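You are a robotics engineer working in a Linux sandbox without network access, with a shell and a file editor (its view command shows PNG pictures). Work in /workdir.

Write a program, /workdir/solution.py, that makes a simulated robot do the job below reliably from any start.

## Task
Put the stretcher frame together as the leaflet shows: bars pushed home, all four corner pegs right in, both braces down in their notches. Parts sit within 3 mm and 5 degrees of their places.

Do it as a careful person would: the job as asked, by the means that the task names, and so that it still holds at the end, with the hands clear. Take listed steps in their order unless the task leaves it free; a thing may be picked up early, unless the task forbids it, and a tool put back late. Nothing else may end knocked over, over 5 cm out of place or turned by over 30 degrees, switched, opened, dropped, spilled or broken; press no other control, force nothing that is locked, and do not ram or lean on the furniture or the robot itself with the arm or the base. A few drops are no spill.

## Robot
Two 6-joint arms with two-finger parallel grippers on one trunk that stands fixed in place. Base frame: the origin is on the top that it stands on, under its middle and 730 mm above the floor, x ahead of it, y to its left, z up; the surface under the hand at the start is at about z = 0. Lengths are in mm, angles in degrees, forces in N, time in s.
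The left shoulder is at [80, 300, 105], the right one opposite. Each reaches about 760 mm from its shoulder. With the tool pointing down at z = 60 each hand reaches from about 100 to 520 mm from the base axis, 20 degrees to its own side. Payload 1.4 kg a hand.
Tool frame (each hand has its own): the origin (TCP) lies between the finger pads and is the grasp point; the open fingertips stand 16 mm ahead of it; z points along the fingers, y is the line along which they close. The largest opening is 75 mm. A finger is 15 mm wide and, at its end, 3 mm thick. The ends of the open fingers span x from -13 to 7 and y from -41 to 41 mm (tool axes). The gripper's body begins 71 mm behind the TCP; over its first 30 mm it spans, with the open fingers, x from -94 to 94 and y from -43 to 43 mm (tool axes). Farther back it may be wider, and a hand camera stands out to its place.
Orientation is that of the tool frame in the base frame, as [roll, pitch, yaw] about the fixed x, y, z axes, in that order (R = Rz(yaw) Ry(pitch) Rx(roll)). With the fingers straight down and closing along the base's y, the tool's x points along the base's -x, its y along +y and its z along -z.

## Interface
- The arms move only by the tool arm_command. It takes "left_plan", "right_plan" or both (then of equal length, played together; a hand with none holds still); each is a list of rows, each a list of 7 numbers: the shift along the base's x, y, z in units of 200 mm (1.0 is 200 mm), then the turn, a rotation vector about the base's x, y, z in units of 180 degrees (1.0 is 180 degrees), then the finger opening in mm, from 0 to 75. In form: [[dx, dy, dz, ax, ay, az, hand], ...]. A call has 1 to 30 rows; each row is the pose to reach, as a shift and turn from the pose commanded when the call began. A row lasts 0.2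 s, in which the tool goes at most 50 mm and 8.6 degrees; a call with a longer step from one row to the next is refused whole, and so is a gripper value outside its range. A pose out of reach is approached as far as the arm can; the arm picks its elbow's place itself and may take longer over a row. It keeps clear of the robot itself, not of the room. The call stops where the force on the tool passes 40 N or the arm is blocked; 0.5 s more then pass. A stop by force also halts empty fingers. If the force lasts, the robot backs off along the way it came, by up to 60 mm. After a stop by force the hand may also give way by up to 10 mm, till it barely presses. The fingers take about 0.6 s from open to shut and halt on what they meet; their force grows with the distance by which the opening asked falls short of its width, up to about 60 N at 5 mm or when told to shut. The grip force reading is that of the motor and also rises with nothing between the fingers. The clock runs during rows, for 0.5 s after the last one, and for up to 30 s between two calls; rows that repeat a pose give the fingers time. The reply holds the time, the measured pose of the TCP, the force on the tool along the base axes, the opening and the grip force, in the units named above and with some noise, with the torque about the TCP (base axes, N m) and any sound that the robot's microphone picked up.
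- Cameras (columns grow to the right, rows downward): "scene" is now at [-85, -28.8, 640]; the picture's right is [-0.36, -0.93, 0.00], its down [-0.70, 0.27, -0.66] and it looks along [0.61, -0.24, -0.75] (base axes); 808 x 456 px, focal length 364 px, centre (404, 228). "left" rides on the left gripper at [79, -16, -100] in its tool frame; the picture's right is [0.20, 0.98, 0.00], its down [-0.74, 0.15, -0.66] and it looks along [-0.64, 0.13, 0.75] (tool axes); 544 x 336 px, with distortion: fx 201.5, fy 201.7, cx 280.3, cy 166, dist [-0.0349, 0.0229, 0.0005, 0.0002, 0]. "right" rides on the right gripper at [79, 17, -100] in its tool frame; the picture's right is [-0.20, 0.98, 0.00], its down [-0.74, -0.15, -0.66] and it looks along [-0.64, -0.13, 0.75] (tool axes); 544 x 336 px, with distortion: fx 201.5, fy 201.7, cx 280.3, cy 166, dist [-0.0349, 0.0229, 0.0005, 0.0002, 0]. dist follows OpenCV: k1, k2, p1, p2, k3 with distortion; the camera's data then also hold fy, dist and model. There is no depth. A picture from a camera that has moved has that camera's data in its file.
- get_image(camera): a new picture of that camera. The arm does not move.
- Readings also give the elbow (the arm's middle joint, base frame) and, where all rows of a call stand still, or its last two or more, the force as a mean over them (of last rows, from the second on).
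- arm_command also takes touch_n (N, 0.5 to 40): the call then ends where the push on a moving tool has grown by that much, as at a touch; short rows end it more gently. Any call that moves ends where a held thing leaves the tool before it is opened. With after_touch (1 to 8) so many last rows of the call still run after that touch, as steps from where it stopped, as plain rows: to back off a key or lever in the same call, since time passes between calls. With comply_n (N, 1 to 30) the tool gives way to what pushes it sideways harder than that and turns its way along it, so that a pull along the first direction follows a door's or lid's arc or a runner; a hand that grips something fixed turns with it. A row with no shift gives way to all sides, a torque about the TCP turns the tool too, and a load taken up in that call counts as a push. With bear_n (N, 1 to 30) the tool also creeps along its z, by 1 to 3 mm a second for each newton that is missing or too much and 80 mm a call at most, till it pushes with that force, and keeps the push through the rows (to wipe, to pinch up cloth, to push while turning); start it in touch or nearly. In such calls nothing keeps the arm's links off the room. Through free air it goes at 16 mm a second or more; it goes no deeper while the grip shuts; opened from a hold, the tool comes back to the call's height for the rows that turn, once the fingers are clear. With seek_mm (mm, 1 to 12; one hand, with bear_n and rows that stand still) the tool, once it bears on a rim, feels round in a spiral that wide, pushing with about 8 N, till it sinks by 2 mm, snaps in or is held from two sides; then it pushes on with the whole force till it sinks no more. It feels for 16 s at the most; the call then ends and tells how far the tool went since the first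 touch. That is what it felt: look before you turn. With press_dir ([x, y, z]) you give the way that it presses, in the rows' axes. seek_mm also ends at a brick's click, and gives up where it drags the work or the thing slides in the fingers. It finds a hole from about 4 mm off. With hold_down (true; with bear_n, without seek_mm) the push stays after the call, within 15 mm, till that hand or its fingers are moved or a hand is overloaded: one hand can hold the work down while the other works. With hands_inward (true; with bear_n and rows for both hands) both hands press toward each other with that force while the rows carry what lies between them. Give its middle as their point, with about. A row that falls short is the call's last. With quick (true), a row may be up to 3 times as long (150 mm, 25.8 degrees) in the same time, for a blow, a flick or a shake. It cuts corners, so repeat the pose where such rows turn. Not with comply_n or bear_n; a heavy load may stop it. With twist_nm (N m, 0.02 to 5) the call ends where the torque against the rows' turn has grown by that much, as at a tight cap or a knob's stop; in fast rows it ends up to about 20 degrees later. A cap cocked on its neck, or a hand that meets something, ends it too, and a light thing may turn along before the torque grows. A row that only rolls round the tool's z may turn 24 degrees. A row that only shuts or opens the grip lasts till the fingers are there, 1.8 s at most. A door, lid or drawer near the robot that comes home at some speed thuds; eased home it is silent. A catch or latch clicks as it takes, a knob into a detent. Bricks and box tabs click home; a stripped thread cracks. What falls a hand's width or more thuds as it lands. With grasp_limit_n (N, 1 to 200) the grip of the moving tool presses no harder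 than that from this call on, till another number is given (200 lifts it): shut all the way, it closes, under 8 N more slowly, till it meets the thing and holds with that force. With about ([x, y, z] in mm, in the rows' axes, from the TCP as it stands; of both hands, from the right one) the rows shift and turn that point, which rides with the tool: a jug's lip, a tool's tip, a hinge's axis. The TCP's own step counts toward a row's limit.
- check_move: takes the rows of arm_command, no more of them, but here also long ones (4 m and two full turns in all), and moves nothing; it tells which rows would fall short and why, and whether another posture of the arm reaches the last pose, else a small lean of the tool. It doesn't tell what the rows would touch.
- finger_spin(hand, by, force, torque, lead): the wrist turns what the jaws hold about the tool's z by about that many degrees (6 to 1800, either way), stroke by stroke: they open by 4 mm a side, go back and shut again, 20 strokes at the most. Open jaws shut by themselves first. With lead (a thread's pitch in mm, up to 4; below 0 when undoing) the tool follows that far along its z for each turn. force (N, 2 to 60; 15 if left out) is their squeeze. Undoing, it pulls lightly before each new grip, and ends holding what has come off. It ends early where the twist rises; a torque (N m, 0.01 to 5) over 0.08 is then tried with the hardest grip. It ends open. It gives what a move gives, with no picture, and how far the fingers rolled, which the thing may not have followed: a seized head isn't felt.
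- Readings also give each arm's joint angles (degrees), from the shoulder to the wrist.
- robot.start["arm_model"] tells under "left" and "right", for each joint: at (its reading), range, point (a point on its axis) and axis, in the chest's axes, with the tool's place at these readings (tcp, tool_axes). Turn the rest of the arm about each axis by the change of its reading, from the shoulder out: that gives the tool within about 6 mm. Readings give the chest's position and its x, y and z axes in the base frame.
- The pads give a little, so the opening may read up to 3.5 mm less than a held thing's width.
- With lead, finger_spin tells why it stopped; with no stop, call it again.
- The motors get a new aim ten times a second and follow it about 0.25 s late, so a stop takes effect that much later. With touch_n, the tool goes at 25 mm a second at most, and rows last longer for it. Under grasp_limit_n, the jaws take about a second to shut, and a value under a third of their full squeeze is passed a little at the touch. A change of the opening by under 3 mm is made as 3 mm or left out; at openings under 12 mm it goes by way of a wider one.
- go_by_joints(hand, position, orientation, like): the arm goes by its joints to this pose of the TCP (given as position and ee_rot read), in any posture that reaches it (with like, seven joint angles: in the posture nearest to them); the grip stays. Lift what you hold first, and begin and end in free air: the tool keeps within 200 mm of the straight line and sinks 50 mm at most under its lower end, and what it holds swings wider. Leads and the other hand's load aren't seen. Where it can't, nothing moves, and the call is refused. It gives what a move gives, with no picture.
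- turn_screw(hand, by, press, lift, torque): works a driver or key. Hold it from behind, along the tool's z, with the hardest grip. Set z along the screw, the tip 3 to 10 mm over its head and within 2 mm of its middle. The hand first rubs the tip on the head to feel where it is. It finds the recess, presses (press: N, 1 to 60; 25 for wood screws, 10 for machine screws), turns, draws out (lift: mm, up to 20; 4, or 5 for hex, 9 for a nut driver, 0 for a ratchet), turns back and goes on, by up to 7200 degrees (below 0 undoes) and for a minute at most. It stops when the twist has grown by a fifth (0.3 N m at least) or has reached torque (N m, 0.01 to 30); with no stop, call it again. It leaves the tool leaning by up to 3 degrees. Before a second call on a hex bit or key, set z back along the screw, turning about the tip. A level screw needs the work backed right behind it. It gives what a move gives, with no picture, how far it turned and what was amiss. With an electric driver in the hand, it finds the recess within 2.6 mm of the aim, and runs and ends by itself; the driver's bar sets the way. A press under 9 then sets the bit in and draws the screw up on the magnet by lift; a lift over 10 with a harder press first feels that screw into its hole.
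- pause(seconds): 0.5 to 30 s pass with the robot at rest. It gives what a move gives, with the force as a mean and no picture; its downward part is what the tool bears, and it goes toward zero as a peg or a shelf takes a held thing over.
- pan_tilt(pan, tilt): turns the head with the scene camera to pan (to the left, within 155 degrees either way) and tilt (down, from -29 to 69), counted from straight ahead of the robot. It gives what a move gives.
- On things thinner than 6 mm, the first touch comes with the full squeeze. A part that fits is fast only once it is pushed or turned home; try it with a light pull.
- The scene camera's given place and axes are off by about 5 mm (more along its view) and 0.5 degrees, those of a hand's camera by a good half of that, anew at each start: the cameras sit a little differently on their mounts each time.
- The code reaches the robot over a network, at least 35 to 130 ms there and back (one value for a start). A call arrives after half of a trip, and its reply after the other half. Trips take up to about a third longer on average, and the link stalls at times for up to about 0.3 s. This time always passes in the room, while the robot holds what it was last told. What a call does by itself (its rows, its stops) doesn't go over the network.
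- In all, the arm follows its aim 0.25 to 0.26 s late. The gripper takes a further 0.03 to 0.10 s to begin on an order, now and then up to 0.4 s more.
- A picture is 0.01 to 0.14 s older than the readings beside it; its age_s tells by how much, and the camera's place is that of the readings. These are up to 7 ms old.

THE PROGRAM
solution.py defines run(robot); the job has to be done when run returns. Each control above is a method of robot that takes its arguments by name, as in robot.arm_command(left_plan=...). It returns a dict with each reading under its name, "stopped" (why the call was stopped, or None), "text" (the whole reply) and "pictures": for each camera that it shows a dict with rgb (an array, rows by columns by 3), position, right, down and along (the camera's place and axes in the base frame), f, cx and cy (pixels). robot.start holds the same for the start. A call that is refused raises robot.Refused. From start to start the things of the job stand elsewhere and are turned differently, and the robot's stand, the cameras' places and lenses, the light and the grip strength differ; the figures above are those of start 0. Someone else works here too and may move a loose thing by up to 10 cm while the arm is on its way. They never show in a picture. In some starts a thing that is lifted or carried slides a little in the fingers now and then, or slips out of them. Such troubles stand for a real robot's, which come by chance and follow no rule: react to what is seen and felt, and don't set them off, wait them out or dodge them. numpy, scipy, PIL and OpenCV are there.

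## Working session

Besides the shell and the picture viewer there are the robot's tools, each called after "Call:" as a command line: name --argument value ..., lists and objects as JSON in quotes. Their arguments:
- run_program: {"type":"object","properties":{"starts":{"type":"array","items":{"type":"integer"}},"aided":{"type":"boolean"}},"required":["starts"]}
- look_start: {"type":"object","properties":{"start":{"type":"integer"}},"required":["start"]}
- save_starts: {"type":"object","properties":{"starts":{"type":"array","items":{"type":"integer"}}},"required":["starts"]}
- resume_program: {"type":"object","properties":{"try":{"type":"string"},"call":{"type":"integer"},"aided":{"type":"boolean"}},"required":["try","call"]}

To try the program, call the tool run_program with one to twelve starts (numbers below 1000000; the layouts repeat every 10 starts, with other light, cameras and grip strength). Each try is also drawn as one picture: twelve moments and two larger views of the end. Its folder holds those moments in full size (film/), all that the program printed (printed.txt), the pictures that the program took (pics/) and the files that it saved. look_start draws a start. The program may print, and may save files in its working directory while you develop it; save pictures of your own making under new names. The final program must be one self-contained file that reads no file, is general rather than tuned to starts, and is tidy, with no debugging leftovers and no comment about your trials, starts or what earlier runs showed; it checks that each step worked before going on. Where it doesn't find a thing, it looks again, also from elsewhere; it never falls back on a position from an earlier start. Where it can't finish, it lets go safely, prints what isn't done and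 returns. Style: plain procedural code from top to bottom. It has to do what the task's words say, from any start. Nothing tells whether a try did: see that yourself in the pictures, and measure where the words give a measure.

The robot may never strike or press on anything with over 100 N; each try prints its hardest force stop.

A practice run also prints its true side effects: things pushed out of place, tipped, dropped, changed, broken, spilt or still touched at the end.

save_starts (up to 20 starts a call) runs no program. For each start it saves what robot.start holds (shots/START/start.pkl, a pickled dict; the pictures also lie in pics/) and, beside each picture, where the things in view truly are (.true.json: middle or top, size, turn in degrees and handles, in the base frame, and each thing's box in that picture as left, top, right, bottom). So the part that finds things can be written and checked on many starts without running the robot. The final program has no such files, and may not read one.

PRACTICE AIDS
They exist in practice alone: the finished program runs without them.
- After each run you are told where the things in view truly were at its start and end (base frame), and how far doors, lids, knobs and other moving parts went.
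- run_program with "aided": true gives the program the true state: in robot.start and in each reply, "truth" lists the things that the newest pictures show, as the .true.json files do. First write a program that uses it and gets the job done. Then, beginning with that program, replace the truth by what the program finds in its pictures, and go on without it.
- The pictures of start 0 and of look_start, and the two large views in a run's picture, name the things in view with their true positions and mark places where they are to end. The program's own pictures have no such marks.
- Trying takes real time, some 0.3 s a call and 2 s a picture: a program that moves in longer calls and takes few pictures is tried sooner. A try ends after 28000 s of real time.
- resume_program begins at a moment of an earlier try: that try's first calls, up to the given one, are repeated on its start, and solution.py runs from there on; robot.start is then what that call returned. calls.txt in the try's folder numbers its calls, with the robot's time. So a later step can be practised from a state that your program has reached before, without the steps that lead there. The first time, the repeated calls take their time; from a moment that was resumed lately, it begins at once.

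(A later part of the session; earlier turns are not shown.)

```bash
cd /workdir && cat src/10_geom.py src/20_models.py src/30_vision.py
```

```text
from contextlib import suppress
from dataclasses import dataclass, replace
from types import SimpleNamespace

import cv2
import numpy as np
from scipy.spatial.transform import Rotation

X, Y, Z = np.eye(3)


# ---------------------------------------------------------------- poses

def pose(position=(0, 0, 0), rotation=np.eye(3)):
    T = np.eye(4)
    T[:3, :3], T[:3, 3] = rotation, position
    return T


def turn(axis, degrees):
    return cv2.Rodrigues(np.radians(degrees) * np.asarray(axis, float))[0]


def rotvec(R):
    """The rotation vector of R, in degrees."""
    return np.degrees(Rotation.from_matrix(R).as_rotvec())


def inverse(T):
    return pose(-T[:3, :3].T @ T[:3, 3], T[:3, :3].T)


def place_of(T, points):
    return np.asarray(points, float) @ T[:3, :3].T + T[:3, 3]


def nudged(T, step, pivot=None):
    """T shifted by step[:3] (mm) and turned by step[3:] (degrees) about the pivot."""
    pivot = T[:3, 3] if pivot is None else pivot
    R = turn(step[3:], 1)
    return pose(pivot + R @ (T[:3, 3] - pivot) + step[:3], R @ T[:3, :3])


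def lifted(T, mm):
    return pose(mm * Z) @ T


def gap(goal, T):
    """The step that takes T to goal."""
    return np.r_[goal[:3, 3] - T[:3, 3], rotvec(goal[:3, :3] @ T[:3, :3].T)]


def yaw_of(T):
    return np.degrees(np.arctan2(T[1, 0], T[0, 0]))


def wrap(angle, period=360):
    return (angle + period / 2) % period - period / 2


def flat_pose(x, y, z, yaw):
    return pose((x, y, z), turn(Z, yaw))


def norm(v):
    return float(np.linalg.norm(v))


def unit(v):
    return v / np.linalg.norm(v, axis=-1, keepdims=True)



# ---------------------------------------------------------------- the parts' shapes
# A part's own frame: x along it, z up from its underside (a peg's: from under its head).

BOARD_TOP, BAR_TOP, BAR_HALF, NOTCH_HALF, NOTCH_FLOOR = 12., 20.5, 17.9, 12.55, 9.5
LONG_HOLE, SHORT_HOLE = 132., 102.
BRACE_TOP, BRACE_HALF, BRACE_SEAT, LAP_HALF, LAP_FLOOR = 10.3, 11.9, 10., 12.6, 4.9
HOLDER_TOP, HEAD_TOP, PEG_TIP = 22.5, 11.8, np.array([0, 0, -19.3])
SIZES = {"board": (880, 350, BOARD_TOP), "long bar": (300, 36, BAR_TOP), "short bar": (240, 36, BAR_TOP), "long brace": (299, 24, BRACE_TOP),
         "short brace": (238, 24, BRACE_TOP), "holder": (200, 40, HOLDER_TOP), "peg": (15, 15, HEAD_TOP)}

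# Rough colours, as [log brightness, log red/blue, log green/red].
WOOD, BRACE, GREY = np.array([.15, .45, -.16]), np.array([-.05, .68, -.29]), np.array([0., 0, 0])
GREEN, BROWN, TABLE = np.array([-.85, -.2, .35]), np.array([-1.15, .46, -.29]), np.array([-.1, .66, -.23])
SHADE = np.array([-.65, .05, -.02])


def segment(a, b, spacing=1.0):
    """Points along an edge, as rows of [place, step to the next, number]."""
    a, b = np.array(a, float), np.array(b, float)
    n = max(1, round(norm(b - a) / spacing) - 1)
    t = np.arange(1, n + 1)[:, None] / (n + 1)
    return np.c_[a + t * (b - a), np.tile((b - a) / (n + 1), (n, 1)), np.arange(n) - n // 2]


def circle(x, z, radius, n=32):
    a = np.arange(n) * 2 * np.pi / n
    c, s, zero = radius * np.cos(a), radius * np.sin(a), np.zeros(n)
    return np.c_[x + c, s, z + zero, -s * 2 * np.pi / n, c * 2 * np.pi / n, zero, np.arange(n) * 2]


def extruded(half_outline, half_width, spacing=1.0):
    """The edges of a part whose side view is this outline and its mirror image."""
    outline = list(half_outline) + [(-x, z) for x, z in reversed(half_outline)]
    edges = []
    for (x0, z0), (x1, z1) in zip(outline, outline[1:] + outline[:1]):
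        edges.append(segment((x0, -half_width, z0), (x0, half_width, z0), spacing))
        edges += [segment((x0, y, z0), (x1, y, z1), spacing) for y in (-half_width, half_width)]
    return edges


def shape(colour, side, edges, slabs=(), holes=(), rods=(), slot=None):
    """slabs: (x0, x1, half width, z0, z1), mirrored in x, as is the shaded slot; holes: (x, z, radius); rods: (radius, z0, z1)."""
    boxes = np.array([[(a, -y, z0), (b, y, z1)] for x0, x1, y, z0, z1 in slabs
                      for a, b in (((x0, x1), (-x1, -x0)) if x0 else ((-x1, x1),))])
    edges = edges + [circle(*hole) for hole in holes] + [circle(0, z, r) for r, z0, z1 in rods for z in (z0, z1)]
    return SimpleNamespace(colour=colour, side=side, edges=np.vstack(edges), boxes=boxes, holes=holes, rods=rods, slot=slot)


def long_bar_shape(end=150, slot=114, low=7.1, high=14):
    outline = [(end, 0), (end, low), (slot, low), (slot, high), (end, high), (end, BAR_TOP), (NOTCH_HALF, BAR_TOP), (NOTCH_HALF, NOTCH_FLOOR)]
    slabs = [(0, end, BAR_HALF, 0, low), (0, slot, BAR_HALF, low, NOTCH_FLOOR), (NOTCH_HALF, slot, BAR_HALF, NOTCH_FLOOR, high),
             (NOTCH_HALF, end, BAR_HALF, high, BAR_TOP)]
    return shape(WOOD, WOOD + SHADE, extruded(outline, BAR_HALF), slabs, [(x, BAR_TOP, 4.05) for x in (-LONG_HOLE, LONG_HOLE)],
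                 slot=(slot - .1, end - .01, BAR_HALF - .01, low - .01, high + .01))


def short_bar_shape(shoulder=84, taper=115.8, tip=119.8, low=6.9, high=13.5, half=17.8):
    edges = extruded([(shoulder, 0), (shoulder, BAR_TOP), (NOTCH_HALF, BAR_TOP), (NOTCH_HALF, NOTCH_FLOOR)], BAR_HALF)
    for s in (-1, 1):
        edges += [segment((s * tip, 3 - half, z), (s * tip, half - 3, z)) for z in (low + 1.5, high - 1.4)]
        for z in (low, high):
            edges.append(segment((s * shoulder, -half, z), (s * shoulder, half, z)))
            edges += [segment((s * shoulder, y, z), (s * taper, y, z)) for y in (-half, half)]
    slabs = [(0, shoulder, BAR_HALF, 0, NOTCH_FLOOR), (NOTCH_HALF, shoulder, BAR_HALF, NOTCH_FLOOR, BAR_TOP),
             (shoulder, taper, half, low, high), (shoulder, tip, half - 3, low + 1.5, high - 1.4)]
    return shape(WOOD, WOOD + SHADE, edges, slabs, [(x, high, 3.8) for x in (-SHORT_HOLE, SHORT_HOLE)])


SHAPES = {
    "board": shape(GREY, TABLE + SHADE, extruded([(440, 0), (440, BOARD_TOP)], 175, 2), [(0, 440, 175, 0, BOARD_TOP)]),
    "long bar": long_bar_shape(),
    "short bar": short_bar_shape(),
    "short brace": shape(BRACE, BRACE + SHADE, extruded([(119.2, 0), (119.2, BRACE_TOP), (LAP_HALF, BRACE_TOP), (LAP_HALF, LAP_FLOOR)], BRACE_HALF),
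                         [(0, 119.2, BRACE_HALF, 0, LAP_FLOOR), (LAP_HALF, 119.2, BRACE_HALF, LAP_FLOOR, BRACE_TOP)]),
    "long brace": shape(BRACE, BRACE + SHADE, extruded([(LAP_HALF, LAP_FLOOR), (LAP_HALF, 0), (149.5, 0), (149.5, BRACE_TOP)], BRACE_HALF),
                        [(LAP_HALF, 149.5, BRACE_HALF, 0, LAP_FLOOR), (0, 149.5, BRACE_HALF, LAP_FLOOR, BRACE_TOP)]),
    "holder": shape(GREEN, GREEN, extruded([(100.3, 0), (100.3, HOLDER_TOP)], 20), [(0, 100.3, 20, 0, HOLDER_TOP)]),
    "peg": shape(BROWN, BROWN, [], rods=[(7.3, .2, HEAD_TOP - .5), (3.5, -16.3, .2), (1.9, PEG_TIP[2], -16.3)]),
}

# ---------------------------------------------------------------- fitting the shapes to a picture

COLOUR_SPREAD, DARK_SPREAD = np.array([.45, .1, .07]), np.array([.3, .35, .15])  # a dark thing's tint changes with the light on it
GAMMA = 1.5


def camera_pose(picture):
    axes = np.c_[picture["right"], picture["down"], picture["along"]]
    return pose(picture["position"], Rotation.from_matrix(axes).as_matrix())


def make_view(picture, camera):
    rgb = picture["rgb"].astype(np.float32)
    r, g, b = np.log(np.moveaxis(rgb, 2, 0) + 8)
    return SimpleNamespace(rgb=rgb, light=(rgb / 255) ** GAMMA, tone=np.dstack([(r + g + b) / 3, r - b, g - r]), camera=camera, hidden=np.zeros(r.shape, np.uint8),
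                           f=np.array([picture["f"], picture.get("fy", picture["f"])]), centre=np.array([picture["cx"], picture["cy"]]),
                           dist=np.array(picture.get("dist", np.zeros(5)), float))


def project(view, points):
    """Pixels of points that are given in the camera's frame."""
    x, y = (points[:, :2] / np.maximum(points[:, 2:], 1)).T
    k1, k2, p1, p2, k3 = view.dist
    r2 = np.minimum(x * x + y * y, 6)
    k = 1 + r2 * (k1 + r2 * (k2 + r2 * k3))
    return view.centre + view.f * np.c_[x * k + 2 * p1 * x * y + p2 * (r2 + 2 * x * x), y * k + 2 * p2 * x * y + p1 * (r2 + 2 * y * y)]


def pixels_of(view, points):
    return project(view, place_of(inverse(view.camera), points))


def in_sight(view, pixels, border=2):
    h, w = view.hidden.shape
    u, v = np.round(np.clip(pixels, -1e4, 1e4)).astype(int).T
    inside = (u >= border) & (u < w - border) & (v >= border) & (v < h - border)
    return inside & (view.hidden[v.clip(0, h - 1), u.clip(0, w - 1)] == 0)


def cast(parts, origin, rays):
    """How far each ray goes (in ray lengths), and the colour that it should meet there: none behind the board, the first of the parts."""
    depth = origin[2] / np.maximum(-rays[:, 2], 1e-6)
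    ground = place_of(inverse(parts[0].pose), origin + depth[:, None] * rays)
    colour = np.where(((ground[:, 1] < -165) | (np.abs(ground[:, 0]) > 560))[:, None], np.nan, TABLE)
    for part in parts:
        form, back = SHAPES[part.kind], inverse(part.pose)
        o, d = place_of(back, origin), rays @ back[:3, :3].T + 1e-12
        up = part.pose[2, :3]
        for low, high in form.boxes:
            a, b = (low - o) / d, (high - o) / d
            enter = np.minimum(a, b)
            t = enter.max(1)
            hit = np.flatnonzero((t < np.maximum(a, b).min(1)) & (t > 0) & (t < depth))
            depth[hit] = t[hit]
            colour[hit] = np.where(np.abs(up[enter[hit].argmax(1)])[:, None] > .7, form.colour, form.side)
            p = o + t[hit, None] * d[hit]
            for x, z, radius in form.holes:
                colour[hit[(np.hypot(p[:, 0] - x, p[:, 1]) < radius) & (np.abs(p[:, 2] - z) < .01)]] = form.colour + 2 * SHADE
            if form.slot:
                x0, x1, y, z0, z1 = form.slot
                colour[hit[((np.abs(p) > (x0, -1, z0)) & (np.abs(p) < (x1, y, z1))).all(1)]] = form.colour + 2 * SHADE
        for radius, z0, z1 in form.rods:
            a, b = (d[:, :2] ** 2).sum(1), d[:, :2] @ o[:2]
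            root = np.sqrt(np.maximum(b * b - a * (o[:2] @ o[:2] - radius ** 2), 0))
            ends = (np.array([[z0], [z1]]) - o[2]) / d[:, 2]
            t = np.maximum((-b - root) / a, ends.min(0))
            hit = np.flatnonzero((t < np.minimum((-b + root) / a, ends.max(0))) & (t > 0) & (t < depth))
            depth[hit] = t[hit]
            colour[hit] = np.where((t == ends.min(0))[hit, None], form.colour, form.side)
    return depth, colour


def outline_of(part, eye):
    """A part's edge points in its own frame; a rod's flanks depend on where it is seen from."""
    form = SHAPES[part.kind]
    flank = unit(np.cross(Z, place_of(inverse(part.pose), eye)) + 1e-9)
    return np.vstack([form.edges] + [segment(s * r * flank + z0 * Z, s * r * flank + z1 * Z)
                                     for r, z0, z1 in form.rods for s in (-1, 1)])


def thin_out(view, points, steps, numbers, spacing):
    """Of edge points in the camera's frame, those in sight about `spacing` pixels apart; with their pixels and normals."""
    pixels = project(view, points)
    along = project(view, points + steps) - pixels
    length = np.linalg.norm(along, axis=1) + 1e-6
    every = 2 ** np.round(np.log2(spacing / length)).clip(0, 6)
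    keep = np.flatnonzero((points[:, 2] > 20) & (numbers % every == 0) & in_sight(view, pixels))
    return keep, pixels[keep], along[keep, ::-1] * (1, -1) / length[keep, None]


def edge_samples(view, parts, spacing, outlines_only, ignored):
    """The edge points that should show in the picture, and the change of colour to expect across each."""
    eye, back = view.camera[:3, 3], inverse(view.camera)
    rows = [outline_of(part, eye) for part in parts]
    owner = np.concatenate([np.full(len(r), i) for i, r in enumerate(rows)])
    points = np.vstack([place_of(back @ part.pose, r[:, :3]) for part, r in zip(parts, rows)])
    steps = np.vstack([r[:, 3:6] @ (back @ part.pose)[:3, :3].T for part, r in zip(parts, rows)])
    rows = np.vstack(rows)
    keep, pixels, normals = thin_out(view, points, steps, rows[:, 6], spacing)
    points, owner, crosswise = points[keep], owner[keep], np.abs(unit(rows[keep, 3:6])[:, 0]) < .8
    across = np.c_[normals / view.f, np.zeros(len(keep))]
    rays = np.vstack([points / points[:, 2:] + k * across for k in (0, -.6, .6, -2.2, 2.2)])
    depth, colour = cast(parts, eye, rays @ view.camera[:3, :3].T)
    colour = colour.reshape(5, -1, 3)
    change = colour[4] - colour[3] if outlines_only else colour[2] - colour[1]
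    tinted = np.linalg.norm((change / COLOUR_SPREAD)[:, 1:], axis=1) > 2.5
    lone = (colour[1] == colour[3]).all(1) & (colour[2] == colour[4]).all(1)
    usable = (depth[:len(keep)] > points[:, 2] - 1) & (np.linalg.norm((colour[2] - colour[1]) / COLOUR_SPREAD, axis=1) > .8)
    usable &= np.array([part not in ignored for part in parts])[owner] & (tinted | lone & (not outlines_only))
    usable &= ~(colour[3:, :, :2] > (-.2, .3)).all((0, 2))  # between two wooden tops, a gap's far side would be taken for the edge
    dark = np.array([part.kind == "peg" for part in parts])[owner[usable], None]
    probe = change[usable] / np.where(dark, DARK_SPREAD, COLOUR_SPREAD * (1e3 if outlines_only else 1, 1, 1)) ** 2
    return SimpleNamespace(points=points[usable], owner=owner[usable], pixels=pixels[usable], normals=normals[usable], crosswise=crosswise[usable],
                           weight=np.where(lone, 1, .15)[usable], probe=probe / (probe * change[usable]).sum(1, keepdims=True))


def profiles(image, samples, offsets):
    """The picture's values along each sample's normal, smoothed along the edge."""
    line = samples.pixels[:, None] + offsets[None, :, None] * samples.normals[:, None]
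    along = (samples.normals[:, ::-1] * (1, -1))[:, None]
    return sum(cv2.remap(image, (line + k * along).astype(np.float32), None, cv2.INTER_LINEAR, borderMode=cv2.BORDER_REPLICATE)
               for k in (-1, 0, 1)) / 3


def edge_candidates(view, samples, reach, count):
    """Up to `count` offsets (pixels) along each normal at which the expected edge may lie, and how well each matches."""
    step, rows = .5, np.arange(len(samples.pixels))[:, None]
    offsets = np.arange(-reach - 3, reach + 3.1, step)
    tone = np.einsum("nkc,nc->nk", profiles(view.tone, samples, offsets), samples.probe)
    rise = tone[:, 6:] - tone[:, :-6]
    middle = offsets[3:-3]
    free = in_sight(view, (samples.pixels[:, None] + middle[None, :, None] * samples.normals[:, None]).reshape(-1, 2))
    peaks = np.where((rise >= np.roll(rise, 1, 1)) & (rise > np.roll(rise, -1, 1)) & free.reshape(rise.shape), rise, 0)[:, 3:-3]
    best = np.argsort(-peaks, axis=1)[:, :count]
    match = np.clip((peaks[rows, best] - .12) / .35, 0, 1)
    rgb = profiles(view.light, samples, offsets)
    slope = rgb[:, 2:] - rgb[:, :-2]
    at = best + 6
    way = rgb[rows, at + 4] - rgb[rows, at - 4]
    near = at[..., None] + np.arange(-4, 5)
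    steep = np.einsum("nckd,ncd->nck", slope[rows[..., None], near - 1], way)
    steep = np.maximum(steep - .4 * steep[..., 2:-2].max(2, keepdims=True), 0) * np.hanning(13)[2:-2] + 1e-12
    return (steep * offsets[near]).sum(2) / steep.sum(2), match


def pixel_motion(view, samples, pivots):
    """How far each sample moves along its normal per mm and per degree of a motion about its pivot."""
    p, n = samples.points, samples.normals * view.f
    pull = np.c_[n, -(n * p[:, :2]).sum(1) / p[:, 2]] / p[:, 2:] @ view.camera[:3, :3].T
    return np.c_[pull, np.radians(np.cross(place_of(view.camera, p) - pivots, pull))]


def settle(motion, offsets, match, weight, information, pull, step, widths, noise):
    """The step that draws the samples to their candidates, as the window about each narrows."""
    for width in widths:
        likeness = match * np.exp(-.5 * ((offsets - (motion @ step)[:, None]) / width) ** 2)
        total = likeness.sum(1) + 1e-9
        w = weight * total / (total + .25) / max(noise, width) ** 2
        normal = information + motion.T @ (motion * w[:, None])
        step = np.linalg.solve(normal, pull + motion.T @ (w * (likeness * offsets).sum(1) / total))
    return step, normal


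def agreement(motion, offsets, match, steps, width):
    shifts = (steps @ motion.T).astype(np.float32)
    return (match * np.maximum(1 - ((offsets - shifts[..., None]) / (2 * width)) ** 2, 0)).max(-1)


def fit(view, parts, camera_spread, pivot, wide=True, ignored=()):
    """Moves the camera and the parts, each within its spread, till their edges lie on the picture's.

    A part with `held` set rides with the camera. Leaves in each part how many edge points were in sight and what share matched."""
    n, random = len(parts), np.random.default_rng(0)
    prior = np.zeros((6 * n + 6, 6 * n + 6))
    for i, spread in enumerate([part.spread for part in parts] + [camera_spread]):
        prior[6 * i:6 * i + 6, 6 * i:6 * i + 6] = np.linalg.inv(spread)
    moved = np.zeros(6 * n + 6)
    normal = prior
    for part in parts:
        part.seen, part.share = 0, 0.
    for spacing, reach, widths in [(12, 36, (4, 3, 2, 2))][:wide] + [(7, 9, (4, 3, 2.5, 2, 1.5, 1)), (4, 3, (1.5, 1, .8, .6, .6))]:
        samples = edge_samples(view, parts, spacing, reach > 20, ignored)
        if len(samples.owner) < 10:
            break
        offsets, match = edge_candidates(view, samples, reach, 4 if reach > 20 else 2)
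        motion = np.zeros((len(offsets), n + 1, 6))
        centres = np.array([part.pose[:3, 3] for part in parts])
        motion[np.arange(len(offsets)), samples.owner] = pixel_motion(view, samples, centres[samples.owner])
        loose = np.array([not part.held for part in parts])[samples.owner]
        motion[:, n] = -pixel_motion(view, samples, pivot) * loose[:, None]
        motion = motion.reshape(len(offsets), -1)
        starts = [np.zeros(6 * n + 6)]
        if reach > 20:
            tries = random.multivariate_normal(np.zeros(len(prior)), np.linalg.inv(prior), 600, method="cholesky")
            tries *= random.uniform(.2, 1.2, (600, 1))
            starts += list(tries[np.argsort(-agreement(motion, offsets, match, tries, 4).sum(1))[:7]])
        results = [settle(motion, offsets, match, samples.weight if reach < 20 else 1, prior, -prior @ moved, s, widths, .7) for s in starts]
        step, normal = max(results, key=lambda r: agreement(motion, offsets, match, r[0], 1.5).sum() - .5 * r[0] @ prior @ r[0])
        moved += step
        for i, part in enumerate(parts):
            part.pose = nudged(part.pose, step[6 * i:6 * i + 6])
            if part.held:
                part.pose = nudged(part.pose, step[-6:], pivot)
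        view.camera = nudged(view.camera, step[-6:], pivot)
        good = agreement(motion, offsets, match, step, .6) > .3
        for i, part in enumerate(parts):
            weight = samples.weight * (samples.owner == i)
            across = weight * samples.crosswise
            part.seen, part.share = weight.sum(), min(weight @ good / max(weight.sum(), 1), (across @ good + 4) / (across.sum() + 4) + .2)
        view.debug = (samples, offsets, match, motion, step, good)
    spread = np.linalg.inv(normal)
    for i, part in enumerate(parts):
        part.spread = spread[6 * i:6 * i + 6, 6 * i:6 * i + 6]
    return spread[-6:, -6:]


def spread_of(*sigmas):
    return np.diag(np.square(np.maximum(sigmas, 1e-3)))


def lying(mm, degrees):
    return spread_of(mm, mm, 0, 0, 0, degrees)


@dataclass(eq=False)
class Part:
    kind: str
    pose: np.ndarray
    spread: np.ndarray
    home: np.ndarray = None  # its pose in the finished frame
    seat: tuple = None  # the part that it sits in, and its pose there
    held: bool = False
    lost: bool = False
    false_alarms: int = 0  # how often it seemed lost and was found in its old place
    seen: float = 0
    share: float = 0
```

```bash
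cd /workdir && cat src/35_fingers.py src/40_arm.py src/45_search.py
```

```text
# ---------------------------------------------------------------- the fingers in their own camera's picture
# Points of a finger: x and z of the tool frame, y outward from its pad.

FINGER = np.array([(6.6, 24.6, -52), (7.2, 7.3, -11.7), (6.6, 2.8, 15.7), (6.6, .1, 15.7), (-5.5, -.35, 14.3), (-59.2, 2.8, -45)])
FINGER_ROOT = np.array([(7, 26, -52), (7, 24, -71), (7, 2, -71), (-59, 2, -71), (-59, 24, -71)])
GRIPPER_BODY = np.array([(x, y, z) for x, z in ((6, -63), (6, -110), (-60, -66), (-60, -110)) for y in (-45, 45)], float)


def finger_points(points, side, opening):
    return (points + (0, opening / 2, 0)) * (1, side, 1)


def hide_gripper(view, mount, opening, margin=5):
    """Marks the pixels that the gripper covers."""
    blocks = [finger_points(p, side, opening) for side in (-1, 1) for p in (FINGER[1:], np.vstack([FINGER[:2], FINGER[-1:], FINGER_ROOT]))]
    for block in blocks + [GRIPPER_BODY]:
        corners = project(view, place_of(inverse(mount), block))
        cv2.fillConvexPoly(view.hidden, cv2.convexHull(np.round(corners * 8).astype(np.int32)), 1, shift=3)
    view.hidden = cv2.dilate(view.hidden, np.ones((margin, margin)))


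def finger_samples(view, opening):
    """Points of the fingers' outline, where the picture should go from dark to light."""
    back, rows, inner = inverse(view.camera), [], []
    for side in (-1, 1):
        corners = finger_points(FINGER, side, opening)
        pad_shows = side * view.camera[1, 3] < opening / 2 - 3
        for i in (0, 1, 2, 3, 4) if pad_shows else (0, 1, 2):
            rows.append(segment(corners[i], corners[i + 1], .5))
            inner.append(np.tile(finger_points(np.array([0, 3, -10.]), side, opening), (len(rows[-1]), 1)))
    rows, inner = np.vstack(rows), np.vstack(inner)
    points = place_of(back, rows[:, :3])
    keep, pixels, normals = thin_out(view, points, rows[:, 3:6] @ back[:3, :3].T, rows[:, 6], 2)
    normals *= np.sign(((pixels - pixels_of(view, inner[keep])) * normals).sum(1, keepdims=True))
    keep, pixels, normals = (a[pixels[:, 1] < view.centre[1] + 75] for a in (keep, pixels, normals))
    return SimpleNamespace(points=points[keep], pixels=pixels, normals=normals, probe=np.tile([1.2, 0, 0], (len(keep), 1)))


def fit_mount(picture, mount, opening):
    """Where the camera truly sits on the gripper, by the fingers' outline in its picture."""
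    view, moved = make_view(picture, mount), np.zeros(6)
    prior = np.linalg.inv(spread_of(3, 3, 3, .35, .35, .35))
    for reach, widths in ((16, (10, 7, 5, 3, 2)), (5, (2, 1.5, 1)), (3, (1, .7, .7))):
        samples = finger_samples(view, opening)
        offsets, match = edge_candidates(view, samples, reach, 2)
        motion = -pixel_motion(view, samples, view.camera[:3, 3])
        step, _ = settle(motion, offsets, match, 1, prior, -prior @ moved, np.zeros(6), widths, .7)
        view.camera = nudged(view.camera, step)
        moved += step
    return view.camera


# ---------------------------------------------------------------- the arms
# "Read" poses are those of the motors; "true" poses are those that the hand's camera shows.

JOINTS = [0, 1, 3, 4, 5, 6]
BACKLASH = np.array([.15, 0, 0, 0, .14, .05])  # degrees either way, of the joints that gravity doesn't preload
FLEX = .04  # how far a link gives, as a share of its motor's lag
DOWN = np.diag([-1., 1, -1])


class Trouble(Exception):
    """A step went wrong."""


def read_pose(reply, hand):
    return pose(reply[hand + "_position"], Rotation.from_euler("xyz", reply[hand + "_ee_rot"], degrees=True).as_matrix())


def new_arm(robot, hand):
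    start = robot.start
    model, chest = start["arm_model"][hand], np.round(start["chest position"]) * Z
    pick = lambda key: np.array(model[key], float)[JOINTS]
    arm = SimpleNamespace(robot=robot, hand=hand, zero=pick("at"), limits=pick("range"), points=pick("point") + chest, axes=unit(pick("axis")),
                          tool=pose(model["tcp"] + chest, Rotation.from_matrix(np.transpose(model["tool_axes"])).as_matrix()),
                          lag=np.outer((1, -1), (.45, .95, .95, .8, .75, .8)), way=np.zeros(6), taken_up=np.zeros(6), sightings=[], learned=None,
                          load=None, grip=75., mount=inverse(read_pose(start, hand)) @ camera_pose(start["pictures"][hand]))
    arm.aim = arm.motors = np.array(start[hand + "_joint angles"])[JOINTS]
    take_reading(arm, start)
    return arm


def links(arm, q):
    """The tool's pose at these joint angles, and each joint's place and axis."""
    R, t, points, axes = np.eye(3), np.zeros(3), np.zeros((6, 3)), np.zeros((6, 3))
    for i in range(6):
        points[i], axes[i] = R @ arm.points[i] + t, R @ arm.axes[i]
        R = R @ turn(arm.axes[i], q[i] - arm.zero[i])
        t = points[i] - R @ arm.points[i]
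    return pose(t, R) @ arm.tool, points, axes


def forward(arm, q):
    """The tool's pose at these joint angles, and its motion (mm, degrees) per degree of each joint."""
    T, points, axes = links(arm, q)
    return T, np.vstack([np.radians(np.cross(axes, T[:3, 3] - points)).T, axes.T])


def joints_for(arm, goal, q=None):
    """The joint angles for a read pose, or None if it is beyond the arm's length."""
    if q is None:
        bearing = np.degrees(np.arctan2(*(goal[:2, 3] - arm.points[0, :2])[::-1])) * arm.axes[0, 2]
        q = np.array([bearing, 25, 85, 60, 90, 0])
        q[5] = yaw_of(inverse(forward(arm, q)[0]) @ goal) * np.sign(arm.axes[5] @ arm.tool[:3, 2])
    scale = np.array([1, 1, 1, 4, 4, 4])
    for _ in range(25):
        T, J = forward(arm, q)
        miss, J = gap(goal, T) * scale, J * scale[:, None]
        if norm(miss) < .01:
            return q
        step = np.linalg.solve(J.T @ J + .001 * np.eye(6), J.T @ miss)
        q = q + step * min(1, 20 / np.abs(step).max())
    return None


def leeway(arm, q):
    """Degrees left to the nearest joint stop or to a stretched elbow."""
    return -1 if q is None else min((q - arm.limits[:, 0]).min(), (arm.limits[:, 1] - q).min(), q[2] - 22)


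def take_reading(arm, reply):
    """Takes the joints' angles from a reply: the motors', less what backlash and flex have swallowed."""
    angles = np.array(reply[arm.hand + "_joint angles"])[JOINTS]
    motors = joints_for(arm, read_pose(reply, arm.hand), angles)
    motors = angles if motors is None else motors
    arm.taken_up, arm.motors = np.clip(arm.taken_up + motors - arm.motors, -BACKLASH, BACKLASH), motors
    arm.q = motors - arm.taken_up - FLEX * np.clip(arm.aim - motors, -4, 4)
    arm.read = forward(arm, arm.q)[0]
    arm.opening, arm.force = reply[arm.hand + "_opening"], np.array(reply[arm.hand + "_ft_force"])


# The difference between true and read poses is learned from the pictures, as a Gaussian process over postures and time.

def error_terms(arm, q):
    T, J = forward(arm, q)
    base = np.eye(6)
    base[:3, 3:] = np.radians(np.cross(np.eye(3), T[:3, 3] - arm.points[0])).T
    return np.c_[J * 1.5, base * (6, 6, 3, 1, 1, 1), np.kron(np.eye(2), T[:3, :3]) * (1, 1, 1, .4, .4, .4)], J


def error_covariance(a, b):
    """a, b: (joint angles, count of the sighting, fixed terms, Jacobians), each an array over sightings."""
    apart = (((a[0][:, None] - b[0][None]) * (1, 1, 1, 1, 1, .4)) ** 2).sum(2)
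    drift = .5 ** 2 * np.exp(-apart / 5000) + .14 ** 2 * np.exp(-np.sqrt(apart) / 20 - np.abs(a[1][:, None] - b[1][None]) / 2)
    rows = lambda terms: terms.reshape(6 * len(terms), -1)
    return rows(a[2]) @ rows(b[2]).T + np.kron(drift, np.ones((6, 6))) * (rows(a[3]) @ rows(b[3]).T)


def learn_error(arm, true, spread):
    count = arm.sightings[-1][1] + 1 if arm.sightings else 0
    arm.sightings = arm.sightings[-69:] + [(arm.q, count, *error_terms(arm, arm.q), gap(true, arm.read), spread)]
    columns = [np.array(c) for c in zip(*arm.sightings)]
    covariance = error_covariance(columns, columns)
    for i, noise in enumerate(columns[5]):
        covariance[6 * i:6 * i + 6, 6 * i:6 * i + 6] += noise + spread_of(.1, .1, .1, .04, .04, .04)
    arm.learned = columns, np.linalg.solve(covariance, columns[4].ravel()), covariance


def error_at(arm, q):
    if arm.learned is None:
        return np.zeros(6)
    columns, weights, _ = arm.learned
    here = [np.array([c]) for c in (q, columns[1][-1], *error_terms(arm, q))]
    return error_covariance(here, columns) @ weights


def error_spread(arm):
    """How unsure the tool's true pose is before the next sighting."""
    here = [np.array([c]) for c in (arm.q, arm.sightings[-1][1] + 1 if arm.sightings else 0, *error_terms(arm, arm.q))]
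    spread = error_covariance(here, here)
    if arm.learned is not None:
        link = error_covariance(here, arm.learned[0])
        spread = spread - link @ np.linalg.solve(arm.learned[2], link.T)
    return spread


def true_pose(arm):
    return nudged(arm.read, error_at(arm, arm.q))


def joints_for_true(arm, goal, q=None):
    for _ in range(2):
        rough = joints_for(arm, goal, q) if q is None else q
        q = None if rough is None else joints_for(arm, nudged(goal, -error_at(arm, rough)), rough)
        if q is None:
            return None
    return q


def send(arm, aims, rest=3):
    """Plays these joint aims, one a row, and holds the last for `rest` rows more."""
    rows, last = [], arm.aim
    for aim in aims:
        aim = np.clip(aim, arm.limits[:, 0] + .3, arm.limits[:, 1] - .3)
        step = gap(forward(arm, aim)[0], forward(arm, last)[0])
        count = int(max(norm(step[:3]) / 42, norm(step[3:]) / 7.5)) + 1
        rows += list(np.linspace(last, aim, count + 1)[1:])
        last = aim
    rows += [last] * rest
    for first in range(0, len(rows), 30):
        origin = forward(arm, arm.aim)[0]
        plan = [[*(gap(forward(arm, q)[0], origin) / (200, 200, 200, 180, 180, 180)).tolist(), arm.grip] for q in rows[first:first + 30]]
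        reply = arm.robot.arm_command(**{arm.hand + "_plan": plan})
        arm.aim = rows[first:first + 30][-1]
        take_reading(arm, reply)
        if arm.load and arm.grip == 0 and arm.opening < 4:
            arm.load.held, arm.load.lost, arm.load = False, True, None
            reply = {"stopped": "what it held has slipped out"}
        if reply["stopped"]:
            arm.aim = arm.motors
            raise Trouble(f"the {arm.hand} arm stopped: {reply['stopped']}")


def friction(q):
    """The shoulder's friction grows with the weight that it bears."""
    return np.array([1, 1 + np.sin(np.radians(q[1])), 1, 1, 1, 1])


def lag_for(arm, way, q):
    return np.where(way == 0, arm.aim - arm.q, friction(q) * np.where(way > 0, arm.lag[0], arm.lag[1]))


def learn_lag(arm, way, miss):
    """Corrects the lag of the joints that have gone a way and ended so far short."""
    for j in np.flatnonzero((way != 0) & (np.abs(miss) < 1.5)):
        lag = arm.lag[int(way[j] < 0), j] + .25 * miss[j] / friction(arm.q)[j]
        arm.lag[int(way[j] < 0), j] = way[j] * np.clip(way[j] * lag, .25, 1.5)


def follow(arm, path, free=True, rest=4):
    """Takes the joints along the path, aiming ahead of each by as much as its friction holds it back."""
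    aims, turning_point, begin = [], arm.q.copy(), arm.q.copy()
    way = np.zeros(6)
    for q in path:
        goes = np.abs(q - turning_point) > np.where((q - turning_point) * way > 0, 0, .06)
        way = np.where(goes, np.sign(q - turning_point), way)
        turning_point = np.where(goes, q, turning_point)
        aims.append(turning_point + lag_for(arm, way, q))
    last_leg = path[-1] - (path[-6] if len(path) > 5 else begin)
    send(arm, aims, rest)
    arm.way = np.where(way != 0, way, arm.way)
    if free:
        learn_lag(arm, way * (last_leg * way > .5), path[-1] - arm.q)


def trim(arm, q, slack, point=(0, 0, 0), rounds=5):
    """Works the joints through their friction till a point of the tool is within `slack` (3 mm, 3 degrees) of where the angles q put it."""
    goal = forward(arm, q)[0] @ pose(point)
    for _ in range(rounds):
        miss = gap(goal, arm.read @ pose(point)) / slack
        if max(norm(miss[:3]), norm(miss[3:])) < 1 or np.abs(arm.aim - arm.q).max() > 3:
            return
        J = forward(arm, arm.q)[1]
        J[:3] += np.radians(np.cross(J[3:].T, arm.read[:3, :3] @ point)).T
        J /= np.array(slack)[:, None]
        best, step = np.inf, None
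        for chosen in range(1, 64):
            used = (chosen >> np.arange(6)) & 1
            trial = np.linalg.solve((J * used).T @ (J * used) + .05 * np.eye(6), (J * used).T @ miss)
            unsure = np.array([.08, .11, .13, .08, .06, .08]) * friction(arm.q) * used * np.where(trial * arm.way > 0, 1, 1.6)
            cost = ((miss - J @ trial) ** 2).sum() + ((J * unsure) ** 2).sum()
            if cost < best:
                best, step = cost, trial
        way = np.sign(step) * (np.abs(step) > .01)
        onward = arm.aim + step + np.abs(way) * (way * BACKLASH - arm.taken_up)
        turns, wanted = way * (way * arm.way <= 0), arm.q + step
        aim = np.where(turns == 0, onward, wanted + .85 * lag_for(arm, way, arm.q))
        arm.way = np.where(way != 0, way, arm.way)
        send(arm, [(arm.aim + aim) / 2, aim], 3)
        learn_lag(arm, turns * ((arm.q - wanted) * turns > .2), wanted - arm.q)


def straight_path(arm, q, end, pace):
    """Joint angles that take the tool straight from those given to a read pose, `pace` mm a row; None if the arm can't."""
    begin, least = forward(arm, q)[0], min(leeway(arm, q), 0)
    step, path = gap(end, begin), []
    for share in np.linspace(0, 1, int(max(norm(step[:3]), 4 * norm(step[3:])) / pace) + 2)[1:]:
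        q = joints_for(arm, nudged(begin, share * step), q)
        if q is None or leeway(arm, q) < least - .5:
            return None
        path.append(q)
    return path


def glide(arm, goal, pace=8, free=True):
    """Takes the tool to a true pose, in a straight line if it can."""
    end = joints_for_true(arm, goal)
    if leeway(arm, end) < 0:
        raise Trouble(f"the arm can't reach {goal[:3, 3].round()}")
    path = straight_path(arm, arm.q, forward(arm, end)[0], pace)
    if path is None:
        path = list(np.linspace(arm.q, end, int(6 * np.abs(end - arm.q).max() / pace) + 2)[1:])
    follow(arm, path, free)


def set_grip(arm, opening):
    if opening != arm.grip:
        arm.grip = float(opening)
        send(arm, [], 5)


def take_up_aim(arm):
    """Brings the arm's commanded pose, which no reading tells, to a known one just above where the tool is."""
    for rise in (6, 2, 0):
        T = lifted(arm.read, rise)
        q = joints_for(arm, T, arm.q)
        if leeway(arm, q) > 0:
            angles = Rotation.from_matrix(T[:3, :3]).as_euler("xyz", degrees=True)
            reply = arm.robot.go_by_joints(hand=arm.hand, position=T[:3, 3].tolist(), orientation=angles.tolist())
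            arm.aim = q
            take_reading(arm, reply)
            return


# ---------------------------------------------------------------- searching pictures for the board and the parts

def scene_view(robot, arms):
    """A new picture of the head's camera, with the pixels that the arms cover marked."""
    picture = robot.get_image(camera="scene")["pictures"]["scene"]
    view = make_view(picture, camera_pose(picture))
    for arm in arms:
        tool, points, _ = links(arm, arm.q)
        chain = np.vstack([points[0] * (1, 1, 0), points[1:], place_of(tool, [(-30, 0, -85), (70, 0, -115), (-10, 0, -70), (0, 0, -15)])])
        if arm.load and arm.load.kind != "peg":
            chain = np.vstack([chain, place_of(tool @ arm.in_hand, [(-120, 0, 0), (120, 0, 0)])])
        for centre in place_of(inverse(view.camera), np.linspace(chain[:-1], chain[1:], 12).reshape(-1, 3)):
            if centre[2] > 60:
                cv2.circle(view.hidden, project(view, centre[None])[0].astype(int).tolist(), int(56 * view.f[0] * norm(centre) / centre[2] ** 2), 1, -1)
    return view


def ground_grid(origin, half_x, half_y, cell):
    """Points of the plane z = 0 of a pose, as rows by columns by 3."""
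    x, y = np.meshgrid(np.arange(-half_x, half_x + 1, cell), np.arange(-half_y, half_y + 1, cell))
    return place_of(origin, np.dstack([x, y, 0 * x]))


def tones_at(view, points):
    """The colours that the picture shows at a grid of points; not a number where they are out of sight."""
    local = place_of(inverse(view.camera), points.reshape(-1, 3))
    pixels = project(view, local)
    tone = cv2.remap(view.tone, pixels.reshape(*points.shape[:2], 2).astype(np.float32), None, cv2.INTER_LINEAR)
    tone[~(in_sight(view, pixels) & (local[:, 2] > 30)).reshape(points.shape[:2])] = np.nan
    return tone


def covers(part, points, margin=0):
    """Which points lie over or under the part."""
    local = np.abs(place_of(inverse(part.pose), points))
    length, width = SIZES[part.kind][:2]
    return (local[..., 0] < length / 2 + margin) & (local[..., 1] < width / 2 + margin)


def best_rectangle(evidence, grid, length, width, weights):
    """The score and flat pose of the best rectangle; `weights` tells what the evidence within each margin about it counts."""
    cell = norm(grid[0, 1] - grid[0, 0])
    middle = (np.array(evidence.shape[::-1]) - 1) / 2
    side = int(2 * norm(middle)) + 1
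    size = lambda margin: tuple(2 * round((mm / 2 + margin) / cell) for mm in (length, width))
    total = lambda image, margin: cv2.boxFilter(image, -1, size(margin), normalize=False, borderType=cv2.BORDER_CONSTANT)
    best = (-np.inf, None, 0)
    for angle in np.arange(0, 180, 1.5):
        warp = cv2.getRotationMatrix2D(tuple(middle), angle, 1)
        warp[:, 2] += side / 2 - middle
        turned = cv2.warpAffine(evidence.astype(np.float32), warp, (side, side))
        _, score, _, at = cv2.minMaxLoc(sum(weight * total(turned, margin) for margin, weight in weights.items()))
        if score > best[0]:
            best = (score, cv2.invertAffineTransform(warp) @ (at[0] - .5, at[1] - .5, 1), angle)
    score, (column, row), angle = best
    across, down = grid[0, 1] - grid[0, 0], grid[1, 0] - grid[0, 0]
    return score * cell ** 2, flat_pose(*(grid[0, 0] + column * across + row * down), angle + np.degrees(np.arctan2(across[1], across[0])))


def find_board(view):
    """The grey board on the wooden table, or None."""
    grid = ground_grid(pose((400, 0, BOARD_TOP)), 360, 960, 6)
    warmth = tones_at(view, grid)[..., 1]
    if np.isfinite(warmth).mean() < .1:
        return None
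    evidence = np.nan_to_num(np.clip((np.nanpercentile(warmth[:, :70], 75) - .33 - warmth) / .12, -1, 1))
    _, where = best_rectangle(evidence, grid, *SIZES["board"][:2], {-24: -1, 0: 2, 24: -1})
    board = Part("board", flat_pose(*where[:2, 3], 0, wrap(yaw_of(where) - 90, 180) + 90), lying(12, 1.5))
    fit(view, [board], spread_of(.01, .01, 4, .3, .3, .01), view.camera[:3, 3])
    return board if board.seen > 60 and board.share > .5 else None


def evidence_of(kind, views, board, grid):
    """For each point of the grid: up to 1 where a part of this kind shows over it, down to -1 where none does."""
    total, on_board = np.zeros(grid.shape[:2]), covers(board, grid, -4)
    for view in views:
        low, high = (tones_at(view, grid + z * Z) for z in (2, SIZES[kind][2] - 1))
        ground = low[on_board & np.isfinite(low[..., 0])]
        if len(ground) < 500:
            continue
        grey = np.median(ground[ground[:, 1] < np.percentile(ground[:, 1], 70)], axis=0)
        channel, step = (2, .14) if kind == "holder" else (1, .2)
        total += np.nan_to_num(np.clip((np.minimum(low, high)[..., channel] - grey[channel] - step) / step * 1.7, -1, 1))
    return np.clip(total, -1, 1) * (on_board | (kind == "holder"))


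def search(views, board, known, kinds):
    """Rough poses of parts of these kinds, as (kind, pose, share of it that shows), apart from the parts that are known."""
    grid = ground_grid(lifted(board.pose, BOARD_TOP), 480, 210, 3)
    evidence = {kind: evidence_of(kind, views, board, grid) for kind in kinds}
    free, kinds, found = np.ones(grid.shape[:2]), list(kinds), []
    for part in known:
        free[covers(part, grid, 3) & (part.kind != "peg")] = 0
    best = {kind: (np.inf, None) for kind in kinds}
    while kinds:
        fresh = set()
        while (kind := max(kinds, key=lambda k: best[k][0])) not in fresh:
            best[kind] = best_rectangle(evidence[kind] * free, grid, *SIZES[kind][:2], {0: 1.5, 6: -.5})
            fresh.add(kind)
        inside = covers(Part(kind, best[kind][1], None), grid)
        found.append((kind, best[kind][1], (evidence[kind] * free)[inside].mean()))
        free[cv2.dilate(inside.astype(np.uint8), np.ones((3, 3))) > 0] = 0
        kinds.remove(kind)
    return found
```

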